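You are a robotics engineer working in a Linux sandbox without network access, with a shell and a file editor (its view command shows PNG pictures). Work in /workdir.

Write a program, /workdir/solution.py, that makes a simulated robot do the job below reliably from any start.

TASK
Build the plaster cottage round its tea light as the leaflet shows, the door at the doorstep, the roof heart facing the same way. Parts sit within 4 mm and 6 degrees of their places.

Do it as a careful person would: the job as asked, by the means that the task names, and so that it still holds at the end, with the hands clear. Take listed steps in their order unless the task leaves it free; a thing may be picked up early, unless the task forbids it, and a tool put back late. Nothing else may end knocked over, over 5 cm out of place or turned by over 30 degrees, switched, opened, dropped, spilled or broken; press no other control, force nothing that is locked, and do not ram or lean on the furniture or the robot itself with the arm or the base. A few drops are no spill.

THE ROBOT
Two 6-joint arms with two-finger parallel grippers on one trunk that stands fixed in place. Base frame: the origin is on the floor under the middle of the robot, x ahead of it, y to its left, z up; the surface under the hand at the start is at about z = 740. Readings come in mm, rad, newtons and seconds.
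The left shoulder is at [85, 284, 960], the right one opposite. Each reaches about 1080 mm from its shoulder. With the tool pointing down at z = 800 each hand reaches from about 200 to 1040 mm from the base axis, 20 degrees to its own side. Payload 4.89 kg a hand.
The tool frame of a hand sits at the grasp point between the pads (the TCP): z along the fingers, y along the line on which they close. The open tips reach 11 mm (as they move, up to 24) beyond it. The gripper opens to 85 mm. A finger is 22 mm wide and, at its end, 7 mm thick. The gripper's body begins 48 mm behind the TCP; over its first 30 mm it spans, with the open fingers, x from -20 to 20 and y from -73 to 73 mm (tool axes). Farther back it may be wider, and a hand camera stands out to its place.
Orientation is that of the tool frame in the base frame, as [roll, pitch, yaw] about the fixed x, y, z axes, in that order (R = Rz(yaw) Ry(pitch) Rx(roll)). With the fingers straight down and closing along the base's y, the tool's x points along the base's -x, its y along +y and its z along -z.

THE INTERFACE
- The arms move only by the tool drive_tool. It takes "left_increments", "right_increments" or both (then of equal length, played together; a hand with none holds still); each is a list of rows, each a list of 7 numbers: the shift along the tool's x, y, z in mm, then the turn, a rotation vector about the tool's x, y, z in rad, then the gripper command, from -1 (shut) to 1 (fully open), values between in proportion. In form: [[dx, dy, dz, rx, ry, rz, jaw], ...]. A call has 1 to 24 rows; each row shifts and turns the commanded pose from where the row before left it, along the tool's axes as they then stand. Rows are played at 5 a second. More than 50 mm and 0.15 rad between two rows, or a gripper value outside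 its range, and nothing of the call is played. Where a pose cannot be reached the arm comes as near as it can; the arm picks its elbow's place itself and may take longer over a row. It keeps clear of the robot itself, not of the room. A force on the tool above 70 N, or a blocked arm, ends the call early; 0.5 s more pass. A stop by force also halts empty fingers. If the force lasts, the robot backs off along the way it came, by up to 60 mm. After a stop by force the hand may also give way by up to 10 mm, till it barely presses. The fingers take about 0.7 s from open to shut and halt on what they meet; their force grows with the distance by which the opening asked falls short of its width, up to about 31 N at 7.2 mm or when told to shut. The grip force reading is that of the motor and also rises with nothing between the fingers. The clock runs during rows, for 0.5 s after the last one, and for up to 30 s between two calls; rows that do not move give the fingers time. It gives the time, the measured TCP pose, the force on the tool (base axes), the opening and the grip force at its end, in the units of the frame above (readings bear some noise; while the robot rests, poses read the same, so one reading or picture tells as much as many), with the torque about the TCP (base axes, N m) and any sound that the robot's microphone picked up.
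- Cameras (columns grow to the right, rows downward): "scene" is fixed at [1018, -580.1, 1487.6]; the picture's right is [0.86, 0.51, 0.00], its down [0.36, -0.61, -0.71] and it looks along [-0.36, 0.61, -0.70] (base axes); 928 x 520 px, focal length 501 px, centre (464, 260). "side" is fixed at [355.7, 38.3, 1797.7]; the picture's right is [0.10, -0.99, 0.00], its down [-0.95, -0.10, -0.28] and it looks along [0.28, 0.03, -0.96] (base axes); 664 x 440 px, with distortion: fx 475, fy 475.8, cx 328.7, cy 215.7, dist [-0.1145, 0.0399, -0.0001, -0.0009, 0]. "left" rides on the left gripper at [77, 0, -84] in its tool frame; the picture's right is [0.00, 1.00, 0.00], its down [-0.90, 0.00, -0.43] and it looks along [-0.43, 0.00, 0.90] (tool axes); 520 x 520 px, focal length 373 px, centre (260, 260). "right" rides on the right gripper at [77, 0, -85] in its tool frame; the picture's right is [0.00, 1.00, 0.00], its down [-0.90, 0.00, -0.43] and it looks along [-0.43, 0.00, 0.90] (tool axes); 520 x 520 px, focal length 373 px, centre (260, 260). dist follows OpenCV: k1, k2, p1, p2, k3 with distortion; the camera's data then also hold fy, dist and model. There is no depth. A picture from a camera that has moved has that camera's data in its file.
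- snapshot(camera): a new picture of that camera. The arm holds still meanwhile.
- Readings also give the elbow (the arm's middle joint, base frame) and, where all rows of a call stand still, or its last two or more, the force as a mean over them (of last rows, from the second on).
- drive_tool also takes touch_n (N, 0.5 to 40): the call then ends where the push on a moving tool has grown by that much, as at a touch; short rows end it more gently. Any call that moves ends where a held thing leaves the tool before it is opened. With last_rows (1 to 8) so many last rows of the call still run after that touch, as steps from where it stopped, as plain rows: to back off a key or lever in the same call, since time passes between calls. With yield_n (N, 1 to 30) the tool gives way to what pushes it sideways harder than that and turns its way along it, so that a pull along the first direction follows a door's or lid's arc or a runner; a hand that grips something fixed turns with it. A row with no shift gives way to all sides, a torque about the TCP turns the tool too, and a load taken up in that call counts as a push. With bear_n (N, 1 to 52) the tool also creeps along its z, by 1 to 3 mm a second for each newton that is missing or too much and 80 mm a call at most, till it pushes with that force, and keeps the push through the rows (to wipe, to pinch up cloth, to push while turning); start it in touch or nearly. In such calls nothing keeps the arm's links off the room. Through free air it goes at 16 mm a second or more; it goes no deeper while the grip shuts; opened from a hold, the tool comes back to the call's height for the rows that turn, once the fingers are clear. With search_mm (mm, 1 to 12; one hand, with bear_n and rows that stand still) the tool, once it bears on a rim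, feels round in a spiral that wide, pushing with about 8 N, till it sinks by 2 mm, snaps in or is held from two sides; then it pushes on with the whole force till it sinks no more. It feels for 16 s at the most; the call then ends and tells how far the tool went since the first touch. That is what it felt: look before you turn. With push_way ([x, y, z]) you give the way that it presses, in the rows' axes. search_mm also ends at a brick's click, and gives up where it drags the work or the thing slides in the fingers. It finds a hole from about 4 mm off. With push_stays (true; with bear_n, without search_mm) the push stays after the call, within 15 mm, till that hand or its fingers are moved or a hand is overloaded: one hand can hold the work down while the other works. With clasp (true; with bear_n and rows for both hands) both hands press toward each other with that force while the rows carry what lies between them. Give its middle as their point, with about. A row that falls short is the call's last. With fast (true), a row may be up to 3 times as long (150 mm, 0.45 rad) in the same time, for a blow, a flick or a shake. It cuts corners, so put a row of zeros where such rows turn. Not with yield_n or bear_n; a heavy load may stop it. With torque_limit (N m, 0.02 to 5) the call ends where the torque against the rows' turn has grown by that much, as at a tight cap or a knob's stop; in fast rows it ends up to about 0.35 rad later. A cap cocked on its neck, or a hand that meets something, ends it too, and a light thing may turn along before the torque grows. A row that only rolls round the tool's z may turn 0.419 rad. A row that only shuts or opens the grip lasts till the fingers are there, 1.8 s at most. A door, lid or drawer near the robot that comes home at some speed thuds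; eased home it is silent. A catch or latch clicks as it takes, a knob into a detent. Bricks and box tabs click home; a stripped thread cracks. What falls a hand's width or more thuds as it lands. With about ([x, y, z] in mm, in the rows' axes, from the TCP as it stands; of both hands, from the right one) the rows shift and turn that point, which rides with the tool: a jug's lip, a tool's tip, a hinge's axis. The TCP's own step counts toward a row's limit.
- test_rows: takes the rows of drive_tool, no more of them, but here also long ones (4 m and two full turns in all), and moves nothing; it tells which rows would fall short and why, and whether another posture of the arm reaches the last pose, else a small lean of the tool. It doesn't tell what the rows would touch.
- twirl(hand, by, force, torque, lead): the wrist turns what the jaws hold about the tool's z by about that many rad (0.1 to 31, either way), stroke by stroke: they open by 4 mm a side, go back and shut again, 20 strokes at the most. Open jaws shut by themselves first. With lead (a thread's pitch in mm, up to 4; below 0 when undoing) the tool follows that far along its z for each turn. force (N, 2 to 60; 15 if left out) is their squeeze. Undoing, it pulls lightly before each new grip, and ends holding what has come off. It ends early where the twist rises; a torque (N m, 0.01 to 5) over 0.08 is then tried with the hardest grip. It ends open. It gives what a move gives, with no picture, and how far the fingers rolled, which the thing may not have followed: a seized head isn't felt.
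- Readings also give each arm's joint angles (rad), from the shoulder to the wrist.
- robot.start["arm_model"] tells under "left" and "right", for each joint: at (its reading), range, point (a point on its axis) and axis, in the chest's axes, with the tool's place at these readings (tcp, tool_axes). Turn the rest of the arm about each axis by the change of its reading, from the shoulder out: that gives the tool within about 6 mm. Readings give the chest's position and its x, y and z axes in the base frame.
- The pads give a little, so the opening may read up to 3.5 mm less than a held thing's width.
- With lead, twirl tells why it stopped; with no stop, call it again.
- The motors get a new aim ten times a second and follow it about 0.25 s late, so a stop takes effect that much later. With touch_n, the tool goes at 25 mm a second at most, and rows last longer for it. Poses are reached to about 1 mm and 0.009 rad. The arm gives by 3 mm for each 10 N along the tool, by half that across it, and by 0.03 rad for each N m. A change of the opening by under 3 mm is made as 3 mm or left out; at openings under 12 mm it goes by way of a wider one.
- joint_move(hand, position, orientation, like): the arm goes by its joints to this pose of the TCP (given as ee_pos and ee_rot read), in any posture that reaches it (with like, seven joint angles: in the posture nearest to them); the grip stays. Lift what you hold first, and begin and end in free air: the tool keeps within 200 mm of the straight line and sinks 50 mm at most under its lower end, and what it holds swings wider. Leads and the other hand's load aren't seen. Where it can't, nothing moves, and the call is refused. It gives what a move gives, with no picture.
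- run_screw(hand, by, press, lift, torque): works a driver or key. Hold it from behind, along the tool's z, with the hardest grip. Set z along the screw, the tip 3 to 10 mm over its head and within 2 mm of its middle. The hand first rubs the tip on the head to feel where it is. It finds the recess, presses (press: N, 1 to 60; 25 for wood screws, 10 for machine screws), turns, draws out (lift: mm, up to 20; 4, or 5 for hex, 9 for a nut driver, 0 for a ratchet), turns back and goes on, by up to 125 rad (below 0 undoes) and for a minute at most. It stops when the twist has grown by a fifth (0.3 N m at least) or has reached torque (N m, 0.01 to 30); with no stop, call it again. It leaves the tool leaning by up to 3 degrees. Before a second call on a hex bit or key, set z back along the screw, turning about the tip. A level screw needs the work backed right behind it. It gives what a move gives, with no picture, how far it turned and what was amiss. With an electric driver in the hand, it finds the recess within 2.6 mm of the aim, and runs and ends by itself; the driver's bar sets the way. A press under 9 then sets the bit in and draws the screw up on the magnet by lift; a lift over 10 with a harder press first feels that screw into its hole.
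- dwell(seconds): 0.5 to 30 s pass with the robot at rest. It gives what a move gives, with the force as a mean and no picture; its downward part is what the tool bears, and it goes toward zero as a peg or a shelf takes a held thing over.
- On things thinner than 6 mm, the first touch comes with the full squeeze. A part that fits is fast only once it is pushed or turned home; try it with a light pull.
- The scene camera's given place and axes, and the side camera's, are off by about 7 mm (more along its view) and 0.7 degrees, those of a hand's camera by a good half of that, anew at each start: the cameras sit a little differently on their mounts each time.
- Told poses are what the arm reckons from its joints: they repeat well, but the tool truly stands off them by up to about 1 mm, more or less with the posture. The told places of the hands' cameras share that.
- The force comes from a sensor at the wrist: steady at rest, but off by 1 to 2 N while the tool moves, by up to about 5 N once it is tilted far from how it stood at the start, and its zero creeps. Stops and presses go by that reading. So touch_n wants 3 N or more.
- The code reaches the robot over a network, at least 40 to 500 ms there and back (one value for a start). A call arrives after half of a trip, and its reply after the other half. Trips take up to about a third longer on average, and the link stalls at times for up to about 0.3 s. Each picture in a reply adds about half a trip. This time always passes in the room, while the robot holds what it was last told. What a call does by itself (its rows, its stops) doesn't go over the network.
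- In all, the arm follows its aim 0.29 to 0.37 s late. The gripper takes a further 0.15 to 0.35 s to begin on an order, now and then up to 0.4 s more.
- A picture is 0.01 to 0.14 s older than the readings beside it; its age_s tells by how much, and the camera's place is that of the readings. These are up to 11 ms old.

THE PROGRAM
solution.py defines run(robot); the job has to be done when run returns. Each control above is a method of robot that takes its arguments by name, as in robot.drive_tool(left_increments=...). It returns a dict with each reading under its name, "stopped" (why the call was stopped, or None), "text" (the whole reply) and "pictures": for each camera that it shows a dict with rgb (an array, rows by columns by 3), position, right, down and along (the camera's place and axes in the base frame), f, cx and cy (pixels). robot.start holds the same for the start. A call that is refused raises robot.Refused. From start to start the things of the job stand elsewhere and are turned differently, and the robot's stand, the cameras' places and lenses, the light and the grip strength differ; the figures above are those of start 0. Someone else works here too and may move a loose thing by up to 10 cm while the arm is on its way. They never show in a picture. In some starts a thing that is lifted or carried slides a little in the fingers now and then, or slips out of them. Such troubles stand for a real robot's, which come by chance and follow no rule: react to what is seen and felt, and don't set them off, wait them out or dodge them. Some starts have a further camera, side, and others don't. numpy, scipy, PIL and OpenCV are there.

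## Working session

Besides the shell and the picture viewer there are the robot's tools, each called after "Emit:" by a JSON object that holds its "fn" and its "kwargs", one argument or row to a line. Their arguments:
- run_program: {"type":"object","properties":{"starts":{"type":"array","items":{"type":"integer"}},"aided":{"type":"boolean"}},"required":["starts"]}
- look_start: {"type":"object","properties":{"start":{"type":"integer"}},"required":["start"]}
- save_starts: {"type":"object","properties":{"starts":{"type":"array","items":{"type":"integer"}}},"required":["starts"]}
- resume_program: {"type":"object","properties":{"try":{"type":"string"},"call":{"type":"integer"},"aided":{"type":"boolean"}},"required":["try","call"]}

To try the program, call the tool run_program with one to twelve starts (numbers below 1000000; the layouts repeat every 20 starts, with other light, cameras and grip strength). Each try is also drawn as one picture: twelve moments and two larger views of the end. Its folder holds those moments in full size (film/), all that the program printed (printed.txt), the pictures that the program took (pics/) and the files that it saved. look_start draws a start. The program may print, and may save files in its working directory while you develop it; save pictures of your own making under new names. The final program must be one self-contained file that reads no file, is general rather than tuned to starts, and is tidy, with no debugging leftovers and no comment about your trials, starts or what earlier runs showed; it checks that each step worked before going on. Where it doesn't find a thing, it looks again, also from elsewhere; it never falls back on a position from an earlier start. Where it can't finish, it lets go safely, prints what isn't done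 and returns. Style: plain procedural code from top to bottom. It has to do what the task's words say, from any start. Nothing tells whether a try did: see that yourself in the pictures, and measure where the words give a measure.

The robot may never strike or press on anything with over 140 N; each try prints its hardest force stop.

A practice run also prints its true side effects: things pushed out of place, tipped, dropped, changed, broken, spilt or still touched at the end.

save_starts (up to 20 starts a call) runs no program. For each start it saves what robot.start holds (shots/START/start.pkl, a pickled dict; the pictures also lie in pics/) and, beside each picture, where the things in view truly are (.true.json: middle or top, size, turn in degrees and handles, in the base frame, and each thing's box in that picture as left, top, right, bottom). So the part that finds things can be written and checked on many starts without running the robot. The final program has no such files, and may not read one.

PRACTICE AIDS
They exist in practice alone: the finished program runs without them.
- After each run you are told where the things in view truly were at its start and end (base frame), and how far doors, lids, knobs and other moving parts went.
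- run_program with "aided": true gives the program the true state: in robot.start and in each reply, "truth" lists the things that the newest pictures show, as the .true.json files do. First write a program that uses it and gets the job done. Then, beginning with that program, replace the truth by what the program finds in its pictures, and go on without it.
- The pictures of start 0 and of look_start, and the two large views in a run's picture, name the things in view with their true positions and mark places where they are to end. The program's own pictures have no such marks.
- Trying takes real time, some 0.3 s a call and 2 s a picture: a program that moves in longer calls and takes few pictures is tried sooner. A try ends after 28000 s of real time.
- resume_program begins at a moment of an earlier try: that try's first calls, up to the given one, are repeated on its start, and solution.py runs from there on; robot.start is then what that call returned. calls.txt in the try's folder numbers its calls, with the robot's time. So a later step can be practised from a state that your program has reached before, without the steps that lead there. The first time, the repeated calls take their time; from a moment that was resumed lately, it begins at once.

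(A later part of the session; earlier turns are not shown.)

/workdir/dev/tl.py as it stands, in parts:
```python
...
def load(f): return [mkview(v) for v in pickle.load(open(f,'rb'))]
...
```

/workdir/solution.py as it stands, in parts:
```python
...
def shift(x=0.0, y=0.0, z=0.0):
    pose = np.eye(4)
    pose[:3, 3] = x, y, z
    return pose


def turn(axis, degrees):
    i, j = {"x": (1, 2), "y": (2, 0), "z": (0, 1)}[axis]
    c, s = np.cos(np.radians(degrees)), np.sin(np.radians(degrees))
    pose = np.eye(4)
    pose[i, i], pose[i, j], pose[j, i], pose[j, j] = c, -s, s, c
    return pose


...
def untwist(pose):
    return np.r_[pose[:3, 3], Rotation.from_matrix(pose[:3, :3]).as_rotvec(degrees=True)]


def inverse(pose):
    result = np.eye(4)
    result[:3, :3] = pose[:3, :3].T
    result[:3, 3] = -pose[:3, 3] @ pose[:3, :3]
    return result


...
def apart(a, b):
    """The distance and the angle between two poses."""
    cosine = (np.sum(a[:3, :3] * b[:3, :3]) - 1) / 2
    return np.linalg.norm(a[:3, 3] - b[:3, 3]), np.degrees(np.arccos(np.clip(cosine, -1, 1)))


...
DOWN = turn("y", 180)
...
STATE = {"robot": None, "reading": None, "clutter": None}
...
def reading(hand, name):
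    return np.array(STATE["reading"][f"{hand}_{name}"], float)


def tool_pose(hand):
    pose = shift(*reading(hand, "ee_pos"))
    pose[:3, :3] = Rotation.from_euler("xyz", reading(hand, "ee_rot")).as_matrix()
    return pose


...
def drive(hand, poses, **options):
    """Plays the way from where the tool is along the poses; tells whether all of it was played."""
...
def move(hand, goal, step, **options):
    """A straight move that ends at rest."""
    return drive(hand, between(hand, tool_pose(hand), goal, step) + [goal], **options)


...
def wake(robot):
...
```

Emit:
{"fn": "run_program", "kwargs": {
  "starts": [1,7],
  "aided": true
}}

```text
start 1: the program ran to its end; ended at 140 s after 66 calls; force stops 0; side effects: none; picture: runs/017_start1/film.png
truly, at the start (base frame, mm): cottage base middle [706.0, 56.0, 752.0], turned -80.0 degrees; battery tea light middle [844.0, -92.0, 759.0], turned 114.0 degrees; cottage heart wall middle [715.0, 384.0, 810.0], turned -115.0 degrees; cottage door wall middle [659.0, 264.0, 810.0], turned -115.0 degrees; cottage side wall middle [652.0, 413.0, 780.0], turned -115.0 degrees; cottage side wall middle [596.0, 294.0, 780.0], turned -115.0 degrees; cottage roof slab middle [676.0, -71.0, 754.0], turned -92.0 degrees; cottage roof slab middle [528.0, -179.0, 754.0], turned 109.0 degrees; cottage ridge beam middle [692.0, -220.0, 746.0], turned -98.0 degrees; cottage chimney middle [556.0, 4.0, 756.0], turned 8.0 degrees; cottage roof heart middle [850.0, -174.0, 764.0], turned -95.0 degrees; wall rack middle [655.0, 339.0, 749.0], turned -115.0 degrees; pink mould half middle [619.0, -417.0, 750.0], turned -87.0 degrees; blue mould half middle [719.0, -417.0, 749.0], turned -87.0 degrees
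truly, at the end (base frame, mm): cottage base middle [706.0, 56.0, 752.0], turned -80.0 degrees; battery tea light middle [844.0, -92.0, 759.0], turned 114.0 degrees; cottage heart wall middle [715.0, 384.0, 810.0], turned -115.0 degrees; cottage door wall middle [659.0, 264.0, 810.0], turned -115.0 degrees; cottage side wall middle [652.0, 413.0, 780.0], turned -115.0 degrees; cottage side wall middle [596.0, 294.0, 780.0], turned -115.0 degrees; cottage roof slab middle [676.0, -71.0, 754.0], turned -92.0 degrees; cottage roof slab middle [528.0, -179.0, 754.0], turned 109.0 degrees; cottage ridge beam middle [692.0, -220.0, 746.0], turned -98.0 degrees; cottage chimney middle [556.0, 4.0, 756.0], turned 8.0 degrees; cottage roof heart middle [850.0, -174.0, 764.0], turned -95.0 degrees; cottage leaflet middle [926.0, 175.0, 873.0], turned -88.0 degrees; pink mould half middle [619.0, -417.0, 750.0], turned -87.0 degrees; wall rack middle [655.0, 339.0, 749.0], turned -115.0 degrees; blue mould half middle [719.0, -417.0, 749.0], turned -87.0 degrees
]
 top [0.26 0.94 0.49 0.26 0.06 0.32]
  A one descent [ 0.  -0.4  0.1  0.   0.   0. ]
  A next descent [0.3 0.3 0.5 0.  0.  0. ]
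  A short, no touch [-0.3 -0.3  0.3  0.   0.   0. ]
 top [-0.96  0.15 -0.37 -0.33 -0.11 -0.08]
  A one descent [ 0.1 -0.1  1.2  0.   0.   0. ]
  A next descent [-0.2  0.3  0.3  0.   0.   0. ]
  A short, no touch [-0.1  0.  -0.3  0.   0.   0. ]
  B steps [-0.16  0.63  0.53 -0.26 -0.11  0.38]
  B steps [ 0.03 -1.02 -0.33  0.18  0.12 -0.19]
  B steps [ 0.23  0.18  0.17  0.18  0.12 -0.19]
  B steps [-0.06  0.35  0.21 -0.25 -0.05  0.43]
  B steps [ 0.57 -0.04 -0.31  0.19  0.06 -0.08]
  B steps [-1.08 -0.35 -0.17 -0.34 -0.11 -0.13]
  B steps [ 0.16  0.18  0.67  0.19  0.12 -0.08]
  B steps [ 1.16 -0.22 -0.33  0.19  0.12 -0.08]
  still [ 1.16 -0.22 -0.23  0.19  0.12 -0.08]
  still [ 1.16 -0.22 -0.23  0.19  0.12 -0.08]
  still [ 1.16 -0.22 -0.23  0.19  0.12 -0.08]
  still [ 1.16 -0.22 -0.23  0.19  0.12 -0.08]
  C dither [-0.34  0.19 -0.26 -0.19 -0.17  0.09]
  C dither [-0.15  0.2  -0.17  0.22 -0.11  0.09]
  C dither [ 0.29  0.36  0.25 -0.11 -0.22 -0.13]
  C dither [-0.1  -0.01 -0.24 -0.17  0.18  0.21]
pose 760 90 -70
 top [ 0.16  0.43  0.4  -0.04  0.   -0.12]
  A one descent [-0.5 -0.7 -0.3  0.   0.   0. ]
  A next descent [ 0.1 -0.1  0.6  0.   0.   0. ]
  A short, no touch [-0.1  0.1  0.2  0.   0.   0. ]
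 top [-0.47 -0.33 -0.37 -0.05 -0.11 -0.12]
  A one descent [ 0.  -0.1  1.1  0.   0.   0. ]
  A next descent [0.  0.1 0.1 0.  0.  0. ]
  A short, no touch [-0.16  0.06  0.17 -0.    0.11  0.  ]
 top [ 0.33  0.07  0.03 -0.05 -0.11 -0.12]
  A one descent [ 0.2 -0.1  0.7  0.   0.   0. ]
  A next descent [-0.1 -0.1  0.1  0.   0.   0. ]
  A short, no touch [-0.26 -0.04  0.27 -0.    0.11  0.  ]
  B steps [ 0.34 -0.16  0.23  0.01 -0.11 -0.12]
  B steps [-0.56 -0.06 -0.17  0.01 -0.11 -0.12]
  B steps [-0.79  0.25 -0.27  0.31  0.29 -0.07]
  B steps [ 0.79  0.1   0.23 -0.38  0.29 -0.01]
  B steps [-0.16  0.14 -0.27  0.01 -0.11 -0.12]
  B steps [-0.58 -0.    0.03  0.1  -0.11  0.39]
  B steps [ 0.64 -0.66  0.03  0.01 -0.11 -0.12]
  B steps [ 0.24  0.44  0.03  0.01 -0.11 -0.12]
  still [ 0.14  0.44  0.13  0.01 -0.11 -0.12]
  still [ 0.14  0.44  0.13  0.01 -0.11 -0.12]
  still [ 0.14  0.44  0.13  0.01 -0.11 -0.12]
  still [ 0.14  0.44  0.13  0.01 -0.11 -0.12]
  C dither [-0.73  0.26 -0.49  0.02  0.41  0.33]
  C dither [ 0.31 -0.12  0.15  0.01 -0.22 -0.18]
  C dither [-0.09  0.16  0.13 -0.11  0.29 -0.12]
  C dither [ 0.13 -0.38 -0.    0.05 -0.4   0.11]

start 7: the program ran to its end; ended at 137 s after 66 calls; force stops 0; side effects: none; picture: runs/017_start7/film.png
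truly, at the start (base frame, mm): cottage base middle [542.0, 93.0, 752.0], turned -90.0 degrees; battery tea light middle [896.0, -160.0, 759.0], turned -161.0 degrees; cottage heart wall middle [636.0, 389.0, 810.0], turned -80.0 degrees; cottage door wall middle [658.0, 259.0, 810.0], turned -80.0 degrees; cottage side wall middle [567.0, 377.0, 780.0], turned -80.0 degrees; cottage side wall middle [589.0, 247.0, 780.0], turned -80.0 degrees; cottage roof slab middle [526.0, -85.0, 754.0], turned 8.0 degrees; cottage roof slab middle [711.0, -49.0, 754.0], turned -8.0 degrees; cottage ridge beam middle [664.0, -213.0, 746.0], turned -101.0 degrees; cottage chimney middle [668.0, 101.0, 756.0], turned 178.0 degrees; cottage roof heart middle [721.0, -146.0, 764.0], turned -22.0 degrees; wall rack middle [612.0, 318.0, 749.0], turned -80.0 degrees; cottage leaflet middle [927.0, 132.0, 873.0], turned -88.0 degrees; pink mould half middle [569.0, -367.0, 750.0], turned -87.0 degrees; blue mould half middle [669.0, -367.0, 749.0], turned -87.0 degrees
truly, at the end (base frame, mm): cottage base middle [542.0, 93.0, 752.0], turned -90.0 degrees; battery tea light middle [896.0, -160.0, 759.0], turned -161.0 degrees; cottage heart wall middle [636.0, 389.0, 810.0], turned -80.0 degrees; cottage door wall middle [658.0, 259.0, 810.0], turned -80.0 degrees; cottage side wall middle [567.0, 377.0, 780.0], turned -80.0 degrees; cottage side wall middle [589.0, 247.0, 780.0], turned -80.0 degrees; cottage roof slab middle [526.0, -85.0, 754.0], turned 8.0 degrees; cottage roof slab middle [711.0, -49.0, 754.0], turned -8.0 degrees; cottage ridge beam middle [664.0, -213.0, 746.0], turned -101.0 degrees; cottage chimney middle [668.0, 101.0, 756.0], turned 178.0 degrees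; cottage roof heart middle [721.0, -146.0, 764.0], turned -22.0 degrees; cottage leaflet middle [927.0, 132.0, 873.0], turned -88.0 degrees; wall rack middle [612.0, 318.0, 749.0], turned -80.0 degrees; pink mould half middle [569.0, -367.0, 750.0], turned -87.0 degrees; blue mould half middle [669.0, -367.0, 749.0], turned -87.0 degrees
3 -0.03  0.12 -0.41]
  A one descent [0.7 0.  0.2 0.  0.  0. ]
  A next descent [-0.1  0.2  1.1  0.   0.   0. ]
  A short, no touch [ 0.1 -0.2  0.1  0.   0.   0. ]
 top [-0.64 -0.07 -0.43 -0.08 -0.28  0.09]
  A one descent [ 0.13  0.23  0.6  -0.11 -0.    0.  ]
  A next descent [ 0.1 -0.1 -0.2  0.   0.   0. ]
  A short, no touch [0.1 0.1 0.2 0.  0.  0. ]
  B steps [ 0.24  0.43  0.27 -0.02  0.12  0.09]
  B steps [-0.76 -0.57 -0.33 -0.02  0.12  0.09]
  B steps [ 0.98  0.38  0.37  0.14 -0.28 -0.41]
  B steps [ 0.83  0.45  0.17  0.24 -0.28  0.21]
  B steps [-0.33  0.21 -0.37 -0.17 -0.11  0.21]
  B steps [-0.41 -0.56 -0.09 -0.14  0.41 -0.3 ]
  B steps [-0.17 -0.23  0.7   0.09  0.   -0.02]
  B steps [-0.07 -0.33 -0.5   0.09  0.   -0.02]
  still [-0.07 -0.33 -0.4   0.09  0.   -0.02]
  still [-0.07 -0.33 -0.4   0.09  0.   -0.02]
  still [-0.07 -0.33 -0.4   0.09  0.   -0.02]
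  still [-0.07 -0.33 -0.4   0.09  0.   -0.02]
  C dither [ 0.43  0.33  0.07 -0.03  0.12 -0.02]
  C dither [-0.05  0.85  0.25 -0.08 -0.22  0.09]
  C dither [ 0.44 -0.51 -0.6   0.03  0.   -0.02]
  C dither [-0.43  0.18  0.4   0.05  0.    0.09]
pose 760 90 -70
 top [ 0.57  0.52 -0.2  -0.41  0.01 -0.18]
  A one descent [ 0.04 -0.04  0.57  0.    0.11  0.  ]
  A next descent [-0.2  0.1  0.5  0.   0.   0. ]
  A short, no touch [ 0.1 -0.1 -0.2  0.   0.   0. ]
 top [-0.29  0.25  0.67  0.23  0.12  0.16]
  A one descent [ 0.06 -0.14  0.1  -0.11 -0.   -0.  ]
  A next descent [ 0.  -0.2  0.4  0.   0.   0. ]
  A short, no touch [-0.1  0.1 -0.1  0.   0.   0. ]
 top [-0.03  0.07  0.19 -0.35  0.06  0.16]
  A one descent [ 0.68  0.09  0.6   0.02 -0.    0.11]
  A next descent [ 0.42 -0.09  0.   -0.02  0.   -0.11]
  A short, no touch [-0.1 -0.2 -0.1  0.   0.   0. ]
  B steps [-0.32 -0.83 -0.    0.16 -0.4  -0.29]
  B steps [-0.42 -0.36  0.37  0.05  0.12 -0.29]
  B steps [ 0.78  0.58 -0.1  -0.34  0.    0.22]
  B steps [-0.11  0.61 -0.13  0.11  0.12  0.11]
  B steps [ 0.1  -0.57  0.29  0.12  0.06  0.16]
  B steps [-0.    0.73 -0.36  0.06 -0.17 -0.18]
  B steps [ 0.1  -0.57  0.24  0.06 -0.17 -0.18]
  B steps [-0.66 -0.51  0.2  -0.17  0.    0.22]
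  still [-0.66 -0.51  0.2  -0.17  0.    0.22]
  still [-0.66 -0.51  0.2  -0.17  0.    0.22]
  still [-0.66 -0.51  0.2  -0.17  0.    0.22]
  still [-0.66 -0.51  0.2  -0.17  0.    0.22]
  C dither [ 0.01  0.32 -0.53  0.09  0.12 -0.01]
  C dither [ 0.23  0.25 -0.   -0.09  0.   -0.01]
  C dither [ 0.1  -0.36  0.1  -0.07  0.    0.11]
  C dither [ 0.04  0.14 -0.11  0.09  0.06 -0.01]
```

```bash
cd /workdir; cat > dev/e8.py <<'E'
def run(robot):
    wake(robot)
    np.set_printoptions(suppress=True, precision=2, linewidth=200)
    rng = np.random.default_rng(1)
    out = []
    hand = "left"
    top = shift(660, 60, 1000) @ turn("z", 80) @ turn("y", -9) @ DOWN
    move(hand, top, 40)
    for size, dz, touch in ((0.4, 0, 0), (0.8, 0, 0), (1.6, 0, 0), (0.8, 0, 1), (0.8, -1.5, 0), (0.8, -1.5, 1), (0, -3, 0), (0, -3, 1), (0, -10, 1), (0, -30, 1)):
        e = []
        for rep in range(10):
            a = rng.uniform(0, 6.28)
            if tool_pose(hand)[2, 3] < 940: move(hand, shift(z=120) @ tool_pose(hand), 40)
            start = tool_pose(hand); goal = shift(size * np.cos(a), size * np.sin(a), dz) @ start
            move(hand, goal, 1.5, **({"touch_n": 5} if touch else {}))
            d = tool_pose(hand)[:3, 3] - goal[:3, 3]
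            e.append([d[0] * np.cos(a) + d[1] * np.sin(a), d[1] * np.cos(a) - d[0] * np.sin(a), d[2], apart(goal, tool_pose(hand))[1]])
        print(size, dz, touch, "mean", np.mean(e, 0), "std", np.std(e, 0), "max", np.abs(e).max(0))
    for size in (0.05, 0.1, 0.2, 0.4, 0.8):
        e = []
        for rep in range(6):
            start = tool_pose(hand); goal = start @ turn("x", size * (-1) ** rep)
            move(hand, goal, 1.5)
            e.append(untwist(inverse(goal) @ tool_pose(hand)) * (-1) ** rep)
        print("turn", size, "mean", np.mean(e, 0), "std", np.std(e, 0))
E
cat src/[1-3]*.py dev/e8.py | sed '/#DEV/d' > solution.py
```

```text
(no output)
```

Emit:
{"fn": "run_program", "kwargs": {
  "starts": [1,7],
  "aided": true
}}

```text
start 1: the program ran to its end; ended at 254 s after 135 calls; force stops 0; side effects: none; picture: runs/018_start1/film.png
truly, at the start (base frame, mm): cottage base middle [706.0, 56.0, 752.0], turned -80.0 degrees; battery tea light middle [844.0, -92.0, 759.0], turned 114.0 degrees; cottage heart wall middle [715.0, 384.0, 810.0], turned -115.0 degrees; cottage door wall middle [659.0, 264.0, 810.0], turned -115.0 degrees; cottage side wall middle [652.0, 413.0, 780.0], turned -115.0 degrees; cottage side wall middle [596.0, 294.0, 780.0], turned -115.0 degrees; cottage roof slab middle [676.0, -71.0, 754.0], turned -92.0 degrees; cottage roof slab middle [528.0, -179.0, 754.0], turned 109.0 degrees; cottage ridge beam middle [692.0, -220.0, 746.0], turned -98.0 degrees; cottage chimney middle [556.0, 4.0, 756.0], turned 8.0 degrees; cottage roof heart middle [850.0, -174.0, 764.0], turned -95.0 degrees; wall rack middle [655.0, 339.0, 749.0], turned -115.0 degrees; pink mould half middle [619.0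, -417.0, 750.0], turned -87.0 degrees; blue mould half middle [719.0, -417.0, 749.0], turned -87.0 degrees
truly, at the end (base frame, mm): cottage base middle [706.0, 56.0, 752.0], turned -80.0 degrees; battery tea light middle [844.0, -92.0, 759.0], turned 114.0 degrees; cottage heart wall middle [715.0, 384.0, 810.0], turned -115.0 degrees; cottage door wall middle [659.0, 264.0, 810.0], turned -115.0 degrees; cottage side wall middle [652.0, 413.0, 780.0], turned -115.0 degrees; cottage side wall middle [596.0, 294.0, 780.0], turned -115.0 degrees; cottage roof slab middle [676.0, -71.0, 754.0], turned -92.0 degrees; cottage roof slab middle [528.0, -179.0, 754.0], turned 109.0 degrees; cottage ridge beam middle [692.0, -220.0, 746.0], turned -98.0 degrees; cottage chimney middle [556.0, 4.0, 756.0], turned 8.0 degrees; cottage roof heart middle [850.0, -174.0, 764.0], turned -95.0 degrees; cottage leaflet middle [926.0, 175.0, 873.0], turned -88.0 degrees; pink mould half middle [619.0, -417.0, 750.0], turned -87.0 degrees; wall rack middle [655.0, 339.0, 749.0], turned -115.0 degrees; blue mould half middle [719.0, -417.0, 749.0], turned -87.0 degrees
0.4 0 0 mean [-0.28  0.02  0.03  0.01] std [0.3  0.1  0.06 0.04] max [0.51 0.24 0.2  0.13]
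0.8 0 0 mean [-0.17 -0.42 -0.01  0.  ] std [0.47 0.5  0.1  0.  ] max [0.87 1.05 0.2  0.  ]
1.6 0 0 mean [-0.1   0.02 -0.03  0.  ] std [0.33 0.43 0.21 0.  ] max [0.6  0.66 0.3  0.  ]
0.8 0 1 mean [-0.31 -0.01  0.    0.  ] std [0.52 0.32 0.09 0.  ] max [0.9  0.71 0.2  0.  ]
0.8 -1.5 0 mean [ 0.04 -0.1   0.    0.  ] std [0.35 0.56 0.35 0.  ] max [0.75 0.94 0.7  0.  ]
0.8 -1.5 1 mean [ 0.25 -0.09  0.06  0.  ] std [0.19 0.28 0.23 0.  ] max [0.56 0.54 0.5  0.  ]
0 -3 0 mean [ 0.07  0.02 -0.05  0.  ] std [0.18 0.23 0.32 0.  ] max [0.41 0.5  0.8  0.  ]
0 -3 1 mean [ 0.08  0.09 -0.09  0.  ] std [0.15 0.32 0.38 0.  ] max [0.49 0.94 0.7  0.  ]
0 -10 1 mean [-0.13  0.08  0.11  0.  ] std [0.21 0.18 0.42 0.  ] max [0.58 0.32 0.8  0.  ]
0 -30 1 mean [ 0.05  0.02 -0.28  0.01] std [0.5  0.73 0.35 0.04] max [0.69 1.35 0.9  0.13]
turn 0.05 mean [ 0.    0.02 -0.   -0.05 -0.   -0.  ] std [0.01 0.07 0.   0.   0.   0.  ]
turn 0.1 mean [-0.01 -0.05  0.   -0.1  -0.   -0.  ] std [0.01 0.05 0.   0.   0.   0.  ]
turn 0.2 mean [ 0.    0.02 -0.   -0.2   0.    0.  ] std [0.01 0.04 0.   0.   0.   0.  ]
turn 0.4 mean [-0.05  0.2   0.09  0.11  0.11 -0.09] std [0.01 0.04 0.04 0.   0.   0.03]
turn 0.8 mean [-0.01  0.07 -0.03 -0.25  0.11 -0.04] std [0.01 0.16 0.15 0.13 0.03 0.04]

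start 7: the program ran to its end; ended at 247 s after 135 calls; force stops 0; side effects: none; picture: runs/018_start7/film.png
truly, at the start (base frame, mm): cottage base middle [542.0, 93.0, 752.0], turned -90.0 degrees; battery tea light middle [896.0, -160.0, 759.0], turned -161.0 degrees; cottage heart wall middle [636.0, 389.0, 810.0], turned -80.0 degrees; cottage door wall middle [658.0, 259.0, 810.0], turned -80.0 degrees; cottage side wall middle [567.0, 377.0, 780.0], turned -80.0 degrees; cottage side wall middle [589.0, 247.0, 780.0], turned -80.0 degrees; cottage roof slab middle [526.0, -85.0, 754.0], turned 8.0 degrees; cottage roof slab middle [711.0, -49.0, 754.0], turned -8.0 degrees; cottage ridge beam middle [664.0, -213.0, 746.0], turned -101.0 degrees; cottage chimney middle [668.0, 101.0, 756.0], turned 178.0 degrees; cottage roof heart middle [721.0, -146.0, 764.0], turned -22.0 degrees; wall rack middle [612.0, 318.0, 749.0], turned -80.0 degrees; cottage leaflet middle [927.0, 132.0, 873.0], turned -88.0 degrees; pink mould half middle [569.0, -367.0, 750.0], turned -87.0 degrees; blue mould half middle [669.0, -367.0, 749.0], turned -87.0 degrees
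truly, at the end (base frame, mm): cottage base middle [542.0, 93.0, 752.0], turned -90.0 degrees; battery tea light middle [896.0, -160.0, 759.0], turned -161.0 degrees; cottage heart wall middle [636.0, 389.0, 810.0], turned -80.0 degrees; cottage door wall middle [658.0, 259.0, 810.0], turned -80.0 degrees; cottage side wall middle [567.0, 377.0, 780.0], turned -80.0 degrees; cottage side wall middle [589.0, 247.0, 780.0], turned -80.0 degrees; cottage roof slab middle [526.0, -85.0, 754.0], turned 8.0 degrees; cottage roof slab middle [711.0, -49.0, 754.0], turned -8.0 degrees; cottage ridge beam middle [664.0, -213.0, 746.0], turned -101.0 degrees; cottage chimney middle [668.0, 101.0, 756.0], turned 178.0 degrees; cottage roof heart middle [721.0, -146.0, 764.0], turned -22.0 degrees; cottage leaflet middle [927.0, 132.0, 873.0], turned -88.0 degrees; wall rack middle [612.0, 318.0, 749.0], turned -80.0 degrees; pink mould half middle [569.0, -367.0, 750.0], turned -87.0 degrees; blue mould half middle [669.0, -367.0, 749.0], turned -87.0 degrees
0.4 0 0 mean [-0.22  0.08  0.01  0.01] std [0.32 0.23 0.16 0.03] max [0.46 0.57 0.4  0.11]
0.8 0 0 mean [-0.18  0.17  0.01  0.03] std [0.42 0.37 0.12 0.05] max [0.8  0.96 0.2  0.11]
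1.6 0 0 mean [-0.18  0.25 -0.04  0.06] std [0.29 0.39 0.14 0.06] max [0.73 0.89 0.3  0.11]
0.8 0 1 mean [ 0.27 -0.08  0.01  0.  ] std [0.26 0.39 0.16 0.  ] max [0.83 0.79 0.3  0.  ]
0.8 -1.5 0 mean [-0.01 -0.23  0.    0.02] std [0.47 0.42 0.34 0.05] max [0.76 0.9  0.5  0.11]
0.8 -1.5 1 mean [0.03 0.01 0.02 0.  ] std [0.35 0.45 0.44 0.  ] max [0.61 0.82 0.6  0.  ]
0 -3 0 mean [ 0.1   0.01 -0.08  0.  ] std [0.29 0.16 0.31 0.  ] max [0.73 0.41 0.5  0.  ]
0 -3 1 mean [-0.05 -0.03 -0.08  0.01] std [0.08 0.22 0.46 0.03] max [0.24 0.48 0.9  0.11]
0 -10 1 mean [0.05 0.03 0.14 0.05] std [0.34 0.37 0.33 0.06] max [0.73 0.98 0.8  0.11]
0 -30 1 mean [ 0.18 -0.23 -0.28  0.04] std [0.51 0.56 0.35 0.06] max [0.9  1.09 0.7  0.17]
turn 0.05 mean [ 0.04 -0.01 -0.04 -0.05  0.   -0.  ] std [0.05 0.01 0.05 0.   0.   0.  ]
turn 0.1 mean [ 0.05 -0.01 -0.01 -0.1   0.    0.  ] std [0.05 0.01 0.01 0.   0.   0.  ]
turn 0.2 mean [ 0.   0.   0.  -0.2  0.  -0. ] std [0.08 0.01 0.01 0.   0.   0.  ]
turn 0.4 mean [ 0.04  0.15  0.06  0.07 -0.21 -0.11] std [0.01 0.05 0.05 0.03 0.04 0.  ]
turn 0.8 mean [-0.17  0.01  0.03 -0.12  0.19 -0.1 ] std [0.13 0.22 0.02 0.05 0.09 0.03]
```

```bash
cd /workdir; cat > dev/e8.py <<'E'
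import pickle
def run(robot):
    wake(robot)
    rng = np.random.default_rng(1)
    out = []
    hand = "left"
    for top in (shift(660, 60, 1000) @ DOWN, shift(660, 60, 1000) @ turn("z", 70) @ turn("y", -9) @ DOWN):
        move(hand, top, 40)
        for rep in range(70):
            start = tool_pose(hand); goal = start.copy(); goal[:3, 3] = top[:3, 3] + rng.uniform(-2, 2, 3) * ((1, 1, 1) if rep < 45 else (0, 0, 3))
            if rep >= 45: goal[:2, 3] = start[:2, 3]
            drive(hand, [goal, goal])
            out.append((start, goal, tool_pose(hand), reading(hand, "joint angles"), STATE["reading"]["text"]))
    pickle.dump(out, open("lat.pkl", "wb"))
E
cat src/[1-3]*.py dev/e8.py | sed '/#DEV/d' > solution.py
```

```text
(no output)
```

Emit:
{"fn": "run_program", "kwargs": {
  "starts": [1],
  "aided": true
}}

```text
start 1: the program ran to its end; ended at 201 s after 142 calls; force stops 0; side effects: none; picture: runs/019_start1/film.png
truly, at the start (base frame, mm): cottage base middle [706.0, 56.0, 752.0], turned -80.0 degrees; battery tea light middle [844.0, -92.0, 759.0], turned 114.0 degrees; cottage heart wall middle [715.0, 384.0, 810.0], turned -115.0 degrees; cottage door wall middle [659.0, 264.0, 810.0], turned -115.0 degrees; cottage side wall middle [652.0, 413.0, 780.0], turned -115.0 degrees; cottage side wall middle [596.0, 294.0, 780.0], turned -115.0 degrees; cottage roof slab middle [676.0, -71.0, 754.0], turned -92.0 degrees; cottage roof slab middle [528.0, -179.0, 754.0], turned 109.0 degrees; cottage ridge beam middle [692.0, -220.0, 746.0], turned -98.0 degrees; cottage chimney middle [556.0, 4.0, 756.0], turned 8.0 degrees; cottage roof heart middle [850.0, -174.0, 764.0], turned -95.0 degrees; wall rack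 middle [655.0, 339.0, 749.0], turned -115.0 degrees; pink mould half middle [619.0, -417.0, 750.0], turned -87.0 degrees; blue mould half middle [719.0, -417.0, 749.0], turned -87.0 degrees
truly, at the end (base frame, mm): cottage base middle [706.0, 56.0, 752.0], turned -80.0 degrees; battery tea light middle [844.0, -92.0, 759.0], turned 114.0 degrees; cottage heart wall middle [715.0, 384.0, 810.0], turned -115.0 degrees; cottage door wall middle [659.0, 264.0, 810.0], turned -115.0 degrees; cottage side wall middle [652.0, 413.0, 780.0], turned -115.0 degrees; cottage side wall middle [596.0, 294.0, 780.0], turned -115.0 degrees; cottage roof slab middle [676.0, -71.0, 754.0], turned -92.0 degrees; cottage roof slab middle [528.0, -179.0, 754.0], turned 109.0 degrees; cottage ridge beam middle [692.0, -220.0, 746.0], turned -98.0 degrees; cottage chimney middle [556.0, 4.0, 756.0], turned 8.0 degrees; cottage roof heart middle [850.0, -174.0, 764.0], turned -95.0 degrees; cottage leaflet middle [926.0, 175.0, 873.0], turned -88.0 degrees; pink mould half middle [619.0, -417.0, 750.0], turned -87.0 degrees; blue mould half middle [719.0, -417.0, 749.0], turned -87.0 degrees; wall rack middle [655.0, 339.0, 749.0], turned -115.0 degrees
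```

```bash
cd /workdir; python3 - <<'E'
import pickle,numpy as np,cv2
np.set_printoptions(suppress=True,precision=2,linewidth=200)
o=pickle.load(open('runs/019_start1/lat.pkl','rb'))
for s,g,r,q,t in o[:22]+o[45:60]+o[115:130]: print(g[:3,3]-s[:3,3],'->',r[:3,3]-s[:3,3],'at',r[:3,3],'err',r[:3,3]-g[:3,3])
for part in (o[:70],o[70:]):
    P=np.array([x[2][:3,3] for x in part]); P-=P.mean(0)
    k=np.random.default_rng(0).uniform(-2.2,2.2,(1500000,3)); k=k[np.linalg.norm(k,axis=1)>0.45]
    a=np.abs(np.exp(2j*np.pi*k@P.T.astype(np.float32)).mean(1)) if 0 else np.concatenate([np.abs(np.exp(2j*np.pi*c@P.T).mean(1)) for c in np.array_split(k,30)])
    for i in np.argsort(-a)[:10]: print(k[i],np.linalg.norm(k[i]).round(2),a[i].round(2))
    print()
E
```

```text
[-0.15  2.1  -1.32] -> [ 0.1  2.7 -1. ] at [660.3  62.4 998.9] err [0.25 0.6  0.32]
[ 1.49 -3.15  0.79] -> [ 0.7 -2.9  0.1] at [661.   59.5 999. ] err [-0.79  0.25 -0.69]
[0.31 0.14 1.2 ] -> [ 0.4 -0.3  1.7] at [ 661.4   59.2 1000.7] err [ 0.09 -0.44  0.5 ]
[-3.29  1.81 -0.55] -> [-2.9  1.5 -0.4] at [ 658.5   60.7 1000.3] err [ 0.39 -0.31  0.15]
[ 0.82  0.45 -1.09] -> [ 0.5  1.3 -1.2] at [659.   62.  999.1] err [-0.32  0.85 -0.11]
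[ 0.81 -3.46  0.51] -> [ 1.  -4.1  0.3] at [660.   57.9 999.4] err [ 0.19 -0.64 -0.21]
[-1.19  1.15  1.6 ] -> [-0.9  1.4  1.8] at [ 659.1   59.3 1001.2] err [0.29 0.25 0.2 ]
[0.02 0.64 0.72] -> [0.4 0.7 1. ] at [ 659.5   60.  1002.2] err [0.38 0.06 0.28]
[ 2.35  0.9  -2.04] -> [ 1.3  0.5 -2.1] at [ 660.8   60.5 1000.1] err [-1.05 -0.4  -0.06]
[-1.69 -1.86  1.78] -> [-1.1 -1.9  1. ] at [ 659.7   58.6 1001.1] err [ 0.59 -0.04 -0.78]
[ 0.36 -0.14 -0.61] -> [0. 0. 0.] at [ 659.7   58.6 1001.1] err [-0.36  0.14  0.61]
[1.41 1.85 0.57] -> [ 1.1  1.6 -0.1] at [ 660.8   60.2 1001. ] err [-0.31 -0.25 -0.67]
[-2.64 -0.09 -1.16] -> [-2.4  0.3 -0.9] at [ 658.4   60.5 1000.1] err [0.24 0.39 0.26]
[-0.15  0.07  1.31] -> [ 0.  -0.1  1.6] at [ 658.4   60.4 1001.7] err [ 0.15 -0.17  0.29]
[ 1.97 -1.36 -0.34] -> [ 1.8 -1.  -0.1] at [ 660.2   59.4 1001.6] err [-0.17  0.36  0.24]
[-0.16  0.64 -0.59] -> [ 0.2  0.  -1.1] at [ 660.4   59.4 1000.5] err [ 0.36 -0.64 -0.51]
[-1.81  1.88  0.23] -> [-2.1  2.3  0.3] at [ 658.3   61.7 1000.8] err [-0.29  0.42  0.07]
[ 2.85 -2.93  0.41] -> [ 3.2 -2.9  0.8] at [ 661.5   58.8 1001.6] err [0.35 0.03 0.39]
[-2.73 -0.47 -0.18] -> [-2.5 -0.9 -0.1] at [ 659.    57.9 1001.5] err [ 0.23 -0.43  0.08]
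[ 2.45  3.61 -1.61] -> [ 1.9  4.1 -1.8] at [660.9  62.  999.7] err [-0.55  0.49 -0.19]
[-1.8  -3.97  0.88] -> [-1.8 -3.9  0.6] at [ 659.1   58.1 1000.3] err [ 0.    0.07 -0.28]
[ 1.78  3.24 -1.17] -> [ 1.6  3.4 -1.1] at [660.7  61.5 999.2] err [-0.18  0.16  0.07]
[0.   0.   3.91] -> [-0.3 -0.1  4. ] at [ 661.7   60.5 1005.1] err [-0.3  -0.1   0.09]
[  0.     0.   -10.17] -> [  0.4   0.1 -10.4] at [662.1  60.6 994.7] err [ 0.4   0.1  -0.23]
[0.   0.   0.89] -> [-0.1  0.2  1.1] at [662.   60.8 995.8] err [-0.1   0.2   0.21]
[0.   0.   1.74] -> [-0.1 -0.1  1.6] at [661.9  60.7 997.4] err [-0.1  -0.1  -0.14]
[ 0.    0.   -1.61] -> [ 0.1  0.2 -1.7] at [662.   60.9 995.7] err [ 0.1   0.2  -0.09]
[0.   0.   1.84] -> [ 0.2 -0.2  1.8] at [662.2  60.7 997.5] err [ 0.2  -0.2  -0.04]
[0.  0.  5.3] -> [-0.2 -0.1  5.1] at [ 662.    60.6 1002.6] err [-0.2 -0.1 -0.2]
[ 0.    0.   -5.82] -> [ 0.2  0.  -5.7] at [662.2  60.6 996.9] err [0.2  0.   0.12]
[0.  0.  8.8] -> [-0.1  0.   9.2] at [ 662.1   60.6 1006.1] err [-0.1  0.   0.4]
[ 0.    0.   -5.84] -> [-0.1  0.  -6.2] at [662.   60.6 999.9] err [-0.1   0.   -0.36]
[0.   0.   5.39] -> [-0.2 -0.2  5.8] at [ 661.8   60.4 1005.7] err [-0.2  -0.2   0.41]
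[ 0.   0.  -2.6] -> [ 0.2  0.2 -3.1] at [ 662.    60.6 1002.6] err [ 0.2  0.2 -0.5]
[ 0.    0.   -4.03] -> [ 0.   0.1 -3.7] at [662.   60.7 998.9] err [0.   0.1  0.33]
[ 0.   0.  -4.7] -> [ 0.  -0.3 -4.6] at [662.   60.4 994.3] err [ 0.  -0.3  0.1]
[0.   0.   3.13] -> [-0.1  0.2  3.1] at [661.9  60.6 997.4] err [-0.1   0.2  -0.03]
[0.   0.   0.39] -> [0.  0.2 0.9] at [ 658.6   58.7 1001. ] err [0.   0.2  0.51]
[ 0.    0.   -3.67] -> [ 0.1  0.  -4.2] at [658.7  58.7 996.8] err [ 0.1   0.   -0.53]
[0.   0.   0.84] -> [-0.1  0.1  1. ] at [658.6  58.8 997.8] err [-0.1   0.1   0.16]
[0.   0.   0.72] -> [ 0.1 -0.1  1.1] at [658.7  58.7 998.9] err [ 0.1  -0.1   0.38]
[ 0.    0.   -4.46] -> [ 0.  -0.1 -4.9] at [658.7  58.6 994. ] err [ 0.   -0.1  -0.44]
[0.   0.   9.93] -> [-0.2  0.1 10. ] at [ 658.5   58.7 1004. ] err [-0.2   0.1   0.07]
[ 0.    0.   -2.03] -> [ 0.   0.2 -2.3] at [ 658.5   58.9 1001.7] err [ 0.    0.2  -0.27]
[ 0.    0.   -2.43] -> [ 0.  -0.3 -1.9] at [658.5  58.6 999.8] err [ 0.   -0.3   0.53]
[0.   0.   2.31] -> [0.  0.1 2.1] at [ 658.5   58.7 1001.9] err [ 0.    0.1  -0.21]
[ 0.    0.   -1.38] -> [-0.1  0.1 -1.1] at [ 658.4   58.8 1000.8] err [-0.1   0.1   0.28]
[0.   0.   4.79] -> [ 0.2 -0.1  4.4] at [ 658.6   58.7 1005.2] err [ 0.2  -0.1  -0.39]
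[ 0.    0.   -6.91] -> [-0.1  0.1 -6.5] at [658.5  58.8 998.7] err [-0.1   0.1   0.41]
[0.   0.   7.05] -> [ 0.1 -0.1  6.7] at [ 658.6   58.7 1005.4] err [ 0.1  -0.1  -0.35]
[ 0.    0.   -6.77] -> [ 0.6 -0.3 -6.7] at [659.2  58.4 998.7] err [ 0.6  -0.3   0.07]
[ 0.    0.   -3.49] -> [ 0.  -0.1 -3. ] at [659.2  58.3 995.7] err [ 0.   -0.1   0.49]
[-0.82 -0.13 -0.  ] 0.83 0.47
[ 0.51  0.9  -0.  ] 1.04 0.47
[-0.81 -0.13 -0.01] 0.82 0.47
[-0.48 -0.94  0.01] 1.06 0.47
[0.82 0.11 0.01] 0.83 0.47
[0.5  0.92 0.01] 1.05 0.46
[-0.49 -0.94 -0.01] 1.06 0.46
[0.5  0.89 0.01] 1.02 0.46
[-0.83  0.17 -0.01] 0.84 0.46
[-0.83 -0.04 -0.01] 0.83 0.46

[ 0.43 -0.2   0.  ] 0.47 0.45
[-0.44  0.14 -0.01] 0.46 0.45
[-0.46  0.19 -0.02] 0.5 0.44
[-1.44 -0.07  0.97] 1.74 0.44
[-0.46  0.21 -0.03] 0.51 0.44
[-0.42  0.22 -0.  ] 0.48 0.43
[ 0.45 -0.14  0.  ] 0.47 0.43
[ 1.39  0.1  -0.97] 1.7 0.43
[ 0.52 -1.77 -0.97] 2.08 0.43
[-1.47 -0.05  0.98] 1.76 0.43
```

```bash
cd /workdir; python3 - <<'E'
import pickle,numpy as np,cv2
np.set_printoptions(suppress=True,precision=3,linewidth=200)
o=pickle.load(open('runs/019_start1/lat.pkl','rb'))
Q=np.array([x[3] for x in o[:70]]); P=np.array([x[2][:3,3] for x in o]); G=np.array([x[1][:3,3] for x in o]); S=np.array([x[0][:3,3] for x in o])
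for j in range(7): print(j,np.unique(np.rint(Q[:,j]*1000).astype(int),return_counts=True))
im=np.full((900,1800,3),255,np.uint8)
for k,part in enumerate((slice(0,45),slice(70,115))):
    for p,g in zip(P[part],G[part]):
        f=lambda v:(int(450+900*k+(v[0]-660)*150),int(450+(v[1]-60)*150))
        cv2.line(im,f(p),f(g),(200,200,200),1); cv2.circle(im,f(p),5,(0,0,255),-1); cv2.putText(im,f'{p[2]-1000:.1f}',f(p),0,0.45,(0,0,0))
cv2.imwrite('dev/m.png',im)
print(o[3][4])
E
```

```text
0 (array([344, 346, 347, 349, 351]), array([ 2, 31, 14, 15,  8]))
1 (array([499, 501, 503, 504, 506, 508, 510, 511]), array([ 2,  6,  9, 11, 11, 13, 11,  7]))
2 (array([0]), array([70]))
3 (array([1281, 1283, 1285, 1286, 1288, 1290, 1292, 1293, 1295, 1297, 1299, 1300, 1302, 1304, 1306]), array([ 2,  1,  1,  2,  3,  7,  4,  9,  5, 11,  9,  5,  6,  4,  1]))
4 (array([1784, 1785, 1787, 1792, 1794, 1796, 1798, 1799, 1801, 1803, 1805, 1806, 1808, 1812]), array([ 1,  1,  2,  2,  2,  8, 11, 13,  6,  9,  8,  2,  2,  3]))
5 (array([1571]), array([70]))
6 (array([344, 346, 347, 349, 351]), array([ 2, 31, 12, 16,  9]))
time: 8.4
left_ee_pos: [658.5, 60.7, 1000.3]
left_ee_rot: [3.14, -0.002, 3.141]
left_force: [0.3, -0.2, -0.2]
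left_torque: [0.02, 0.03, 0.01]
left_gripper_width: 85.3
left_finger_force: 0.1
left_joint angles: [0.347, 0.501, 0.0, 1.304, 1.803, 1.571, 0.347]
left_elbow: [248.9, 344.1, 1333.1]
right_ee_pos: [611.8, -196.3, 1030.3]
right_ee_rot: [-3.141, 0.0, -3.141]
right_force: [0.1, 0.0, -0.1]
right_torque: [0.02, 0.02, 0.0]
right_gripper_width: 85.3
right_finger_force: 0.0
right_joint angles: [0.159, 0.241, 0.0, 1.588, 1.831, 1.571, 0.159]
right_elbow: [159.0, -397.0, 1373.1]
left joints allow a turn about the tool's z of: [3.316, -2.618]
chest position: [0.1, -0.1, 960.0]
chest axes: [[1.0, 0.0, 0.0], [0.0, 1.0, 0.0], [0.0, 0.0, 1.0]]
```

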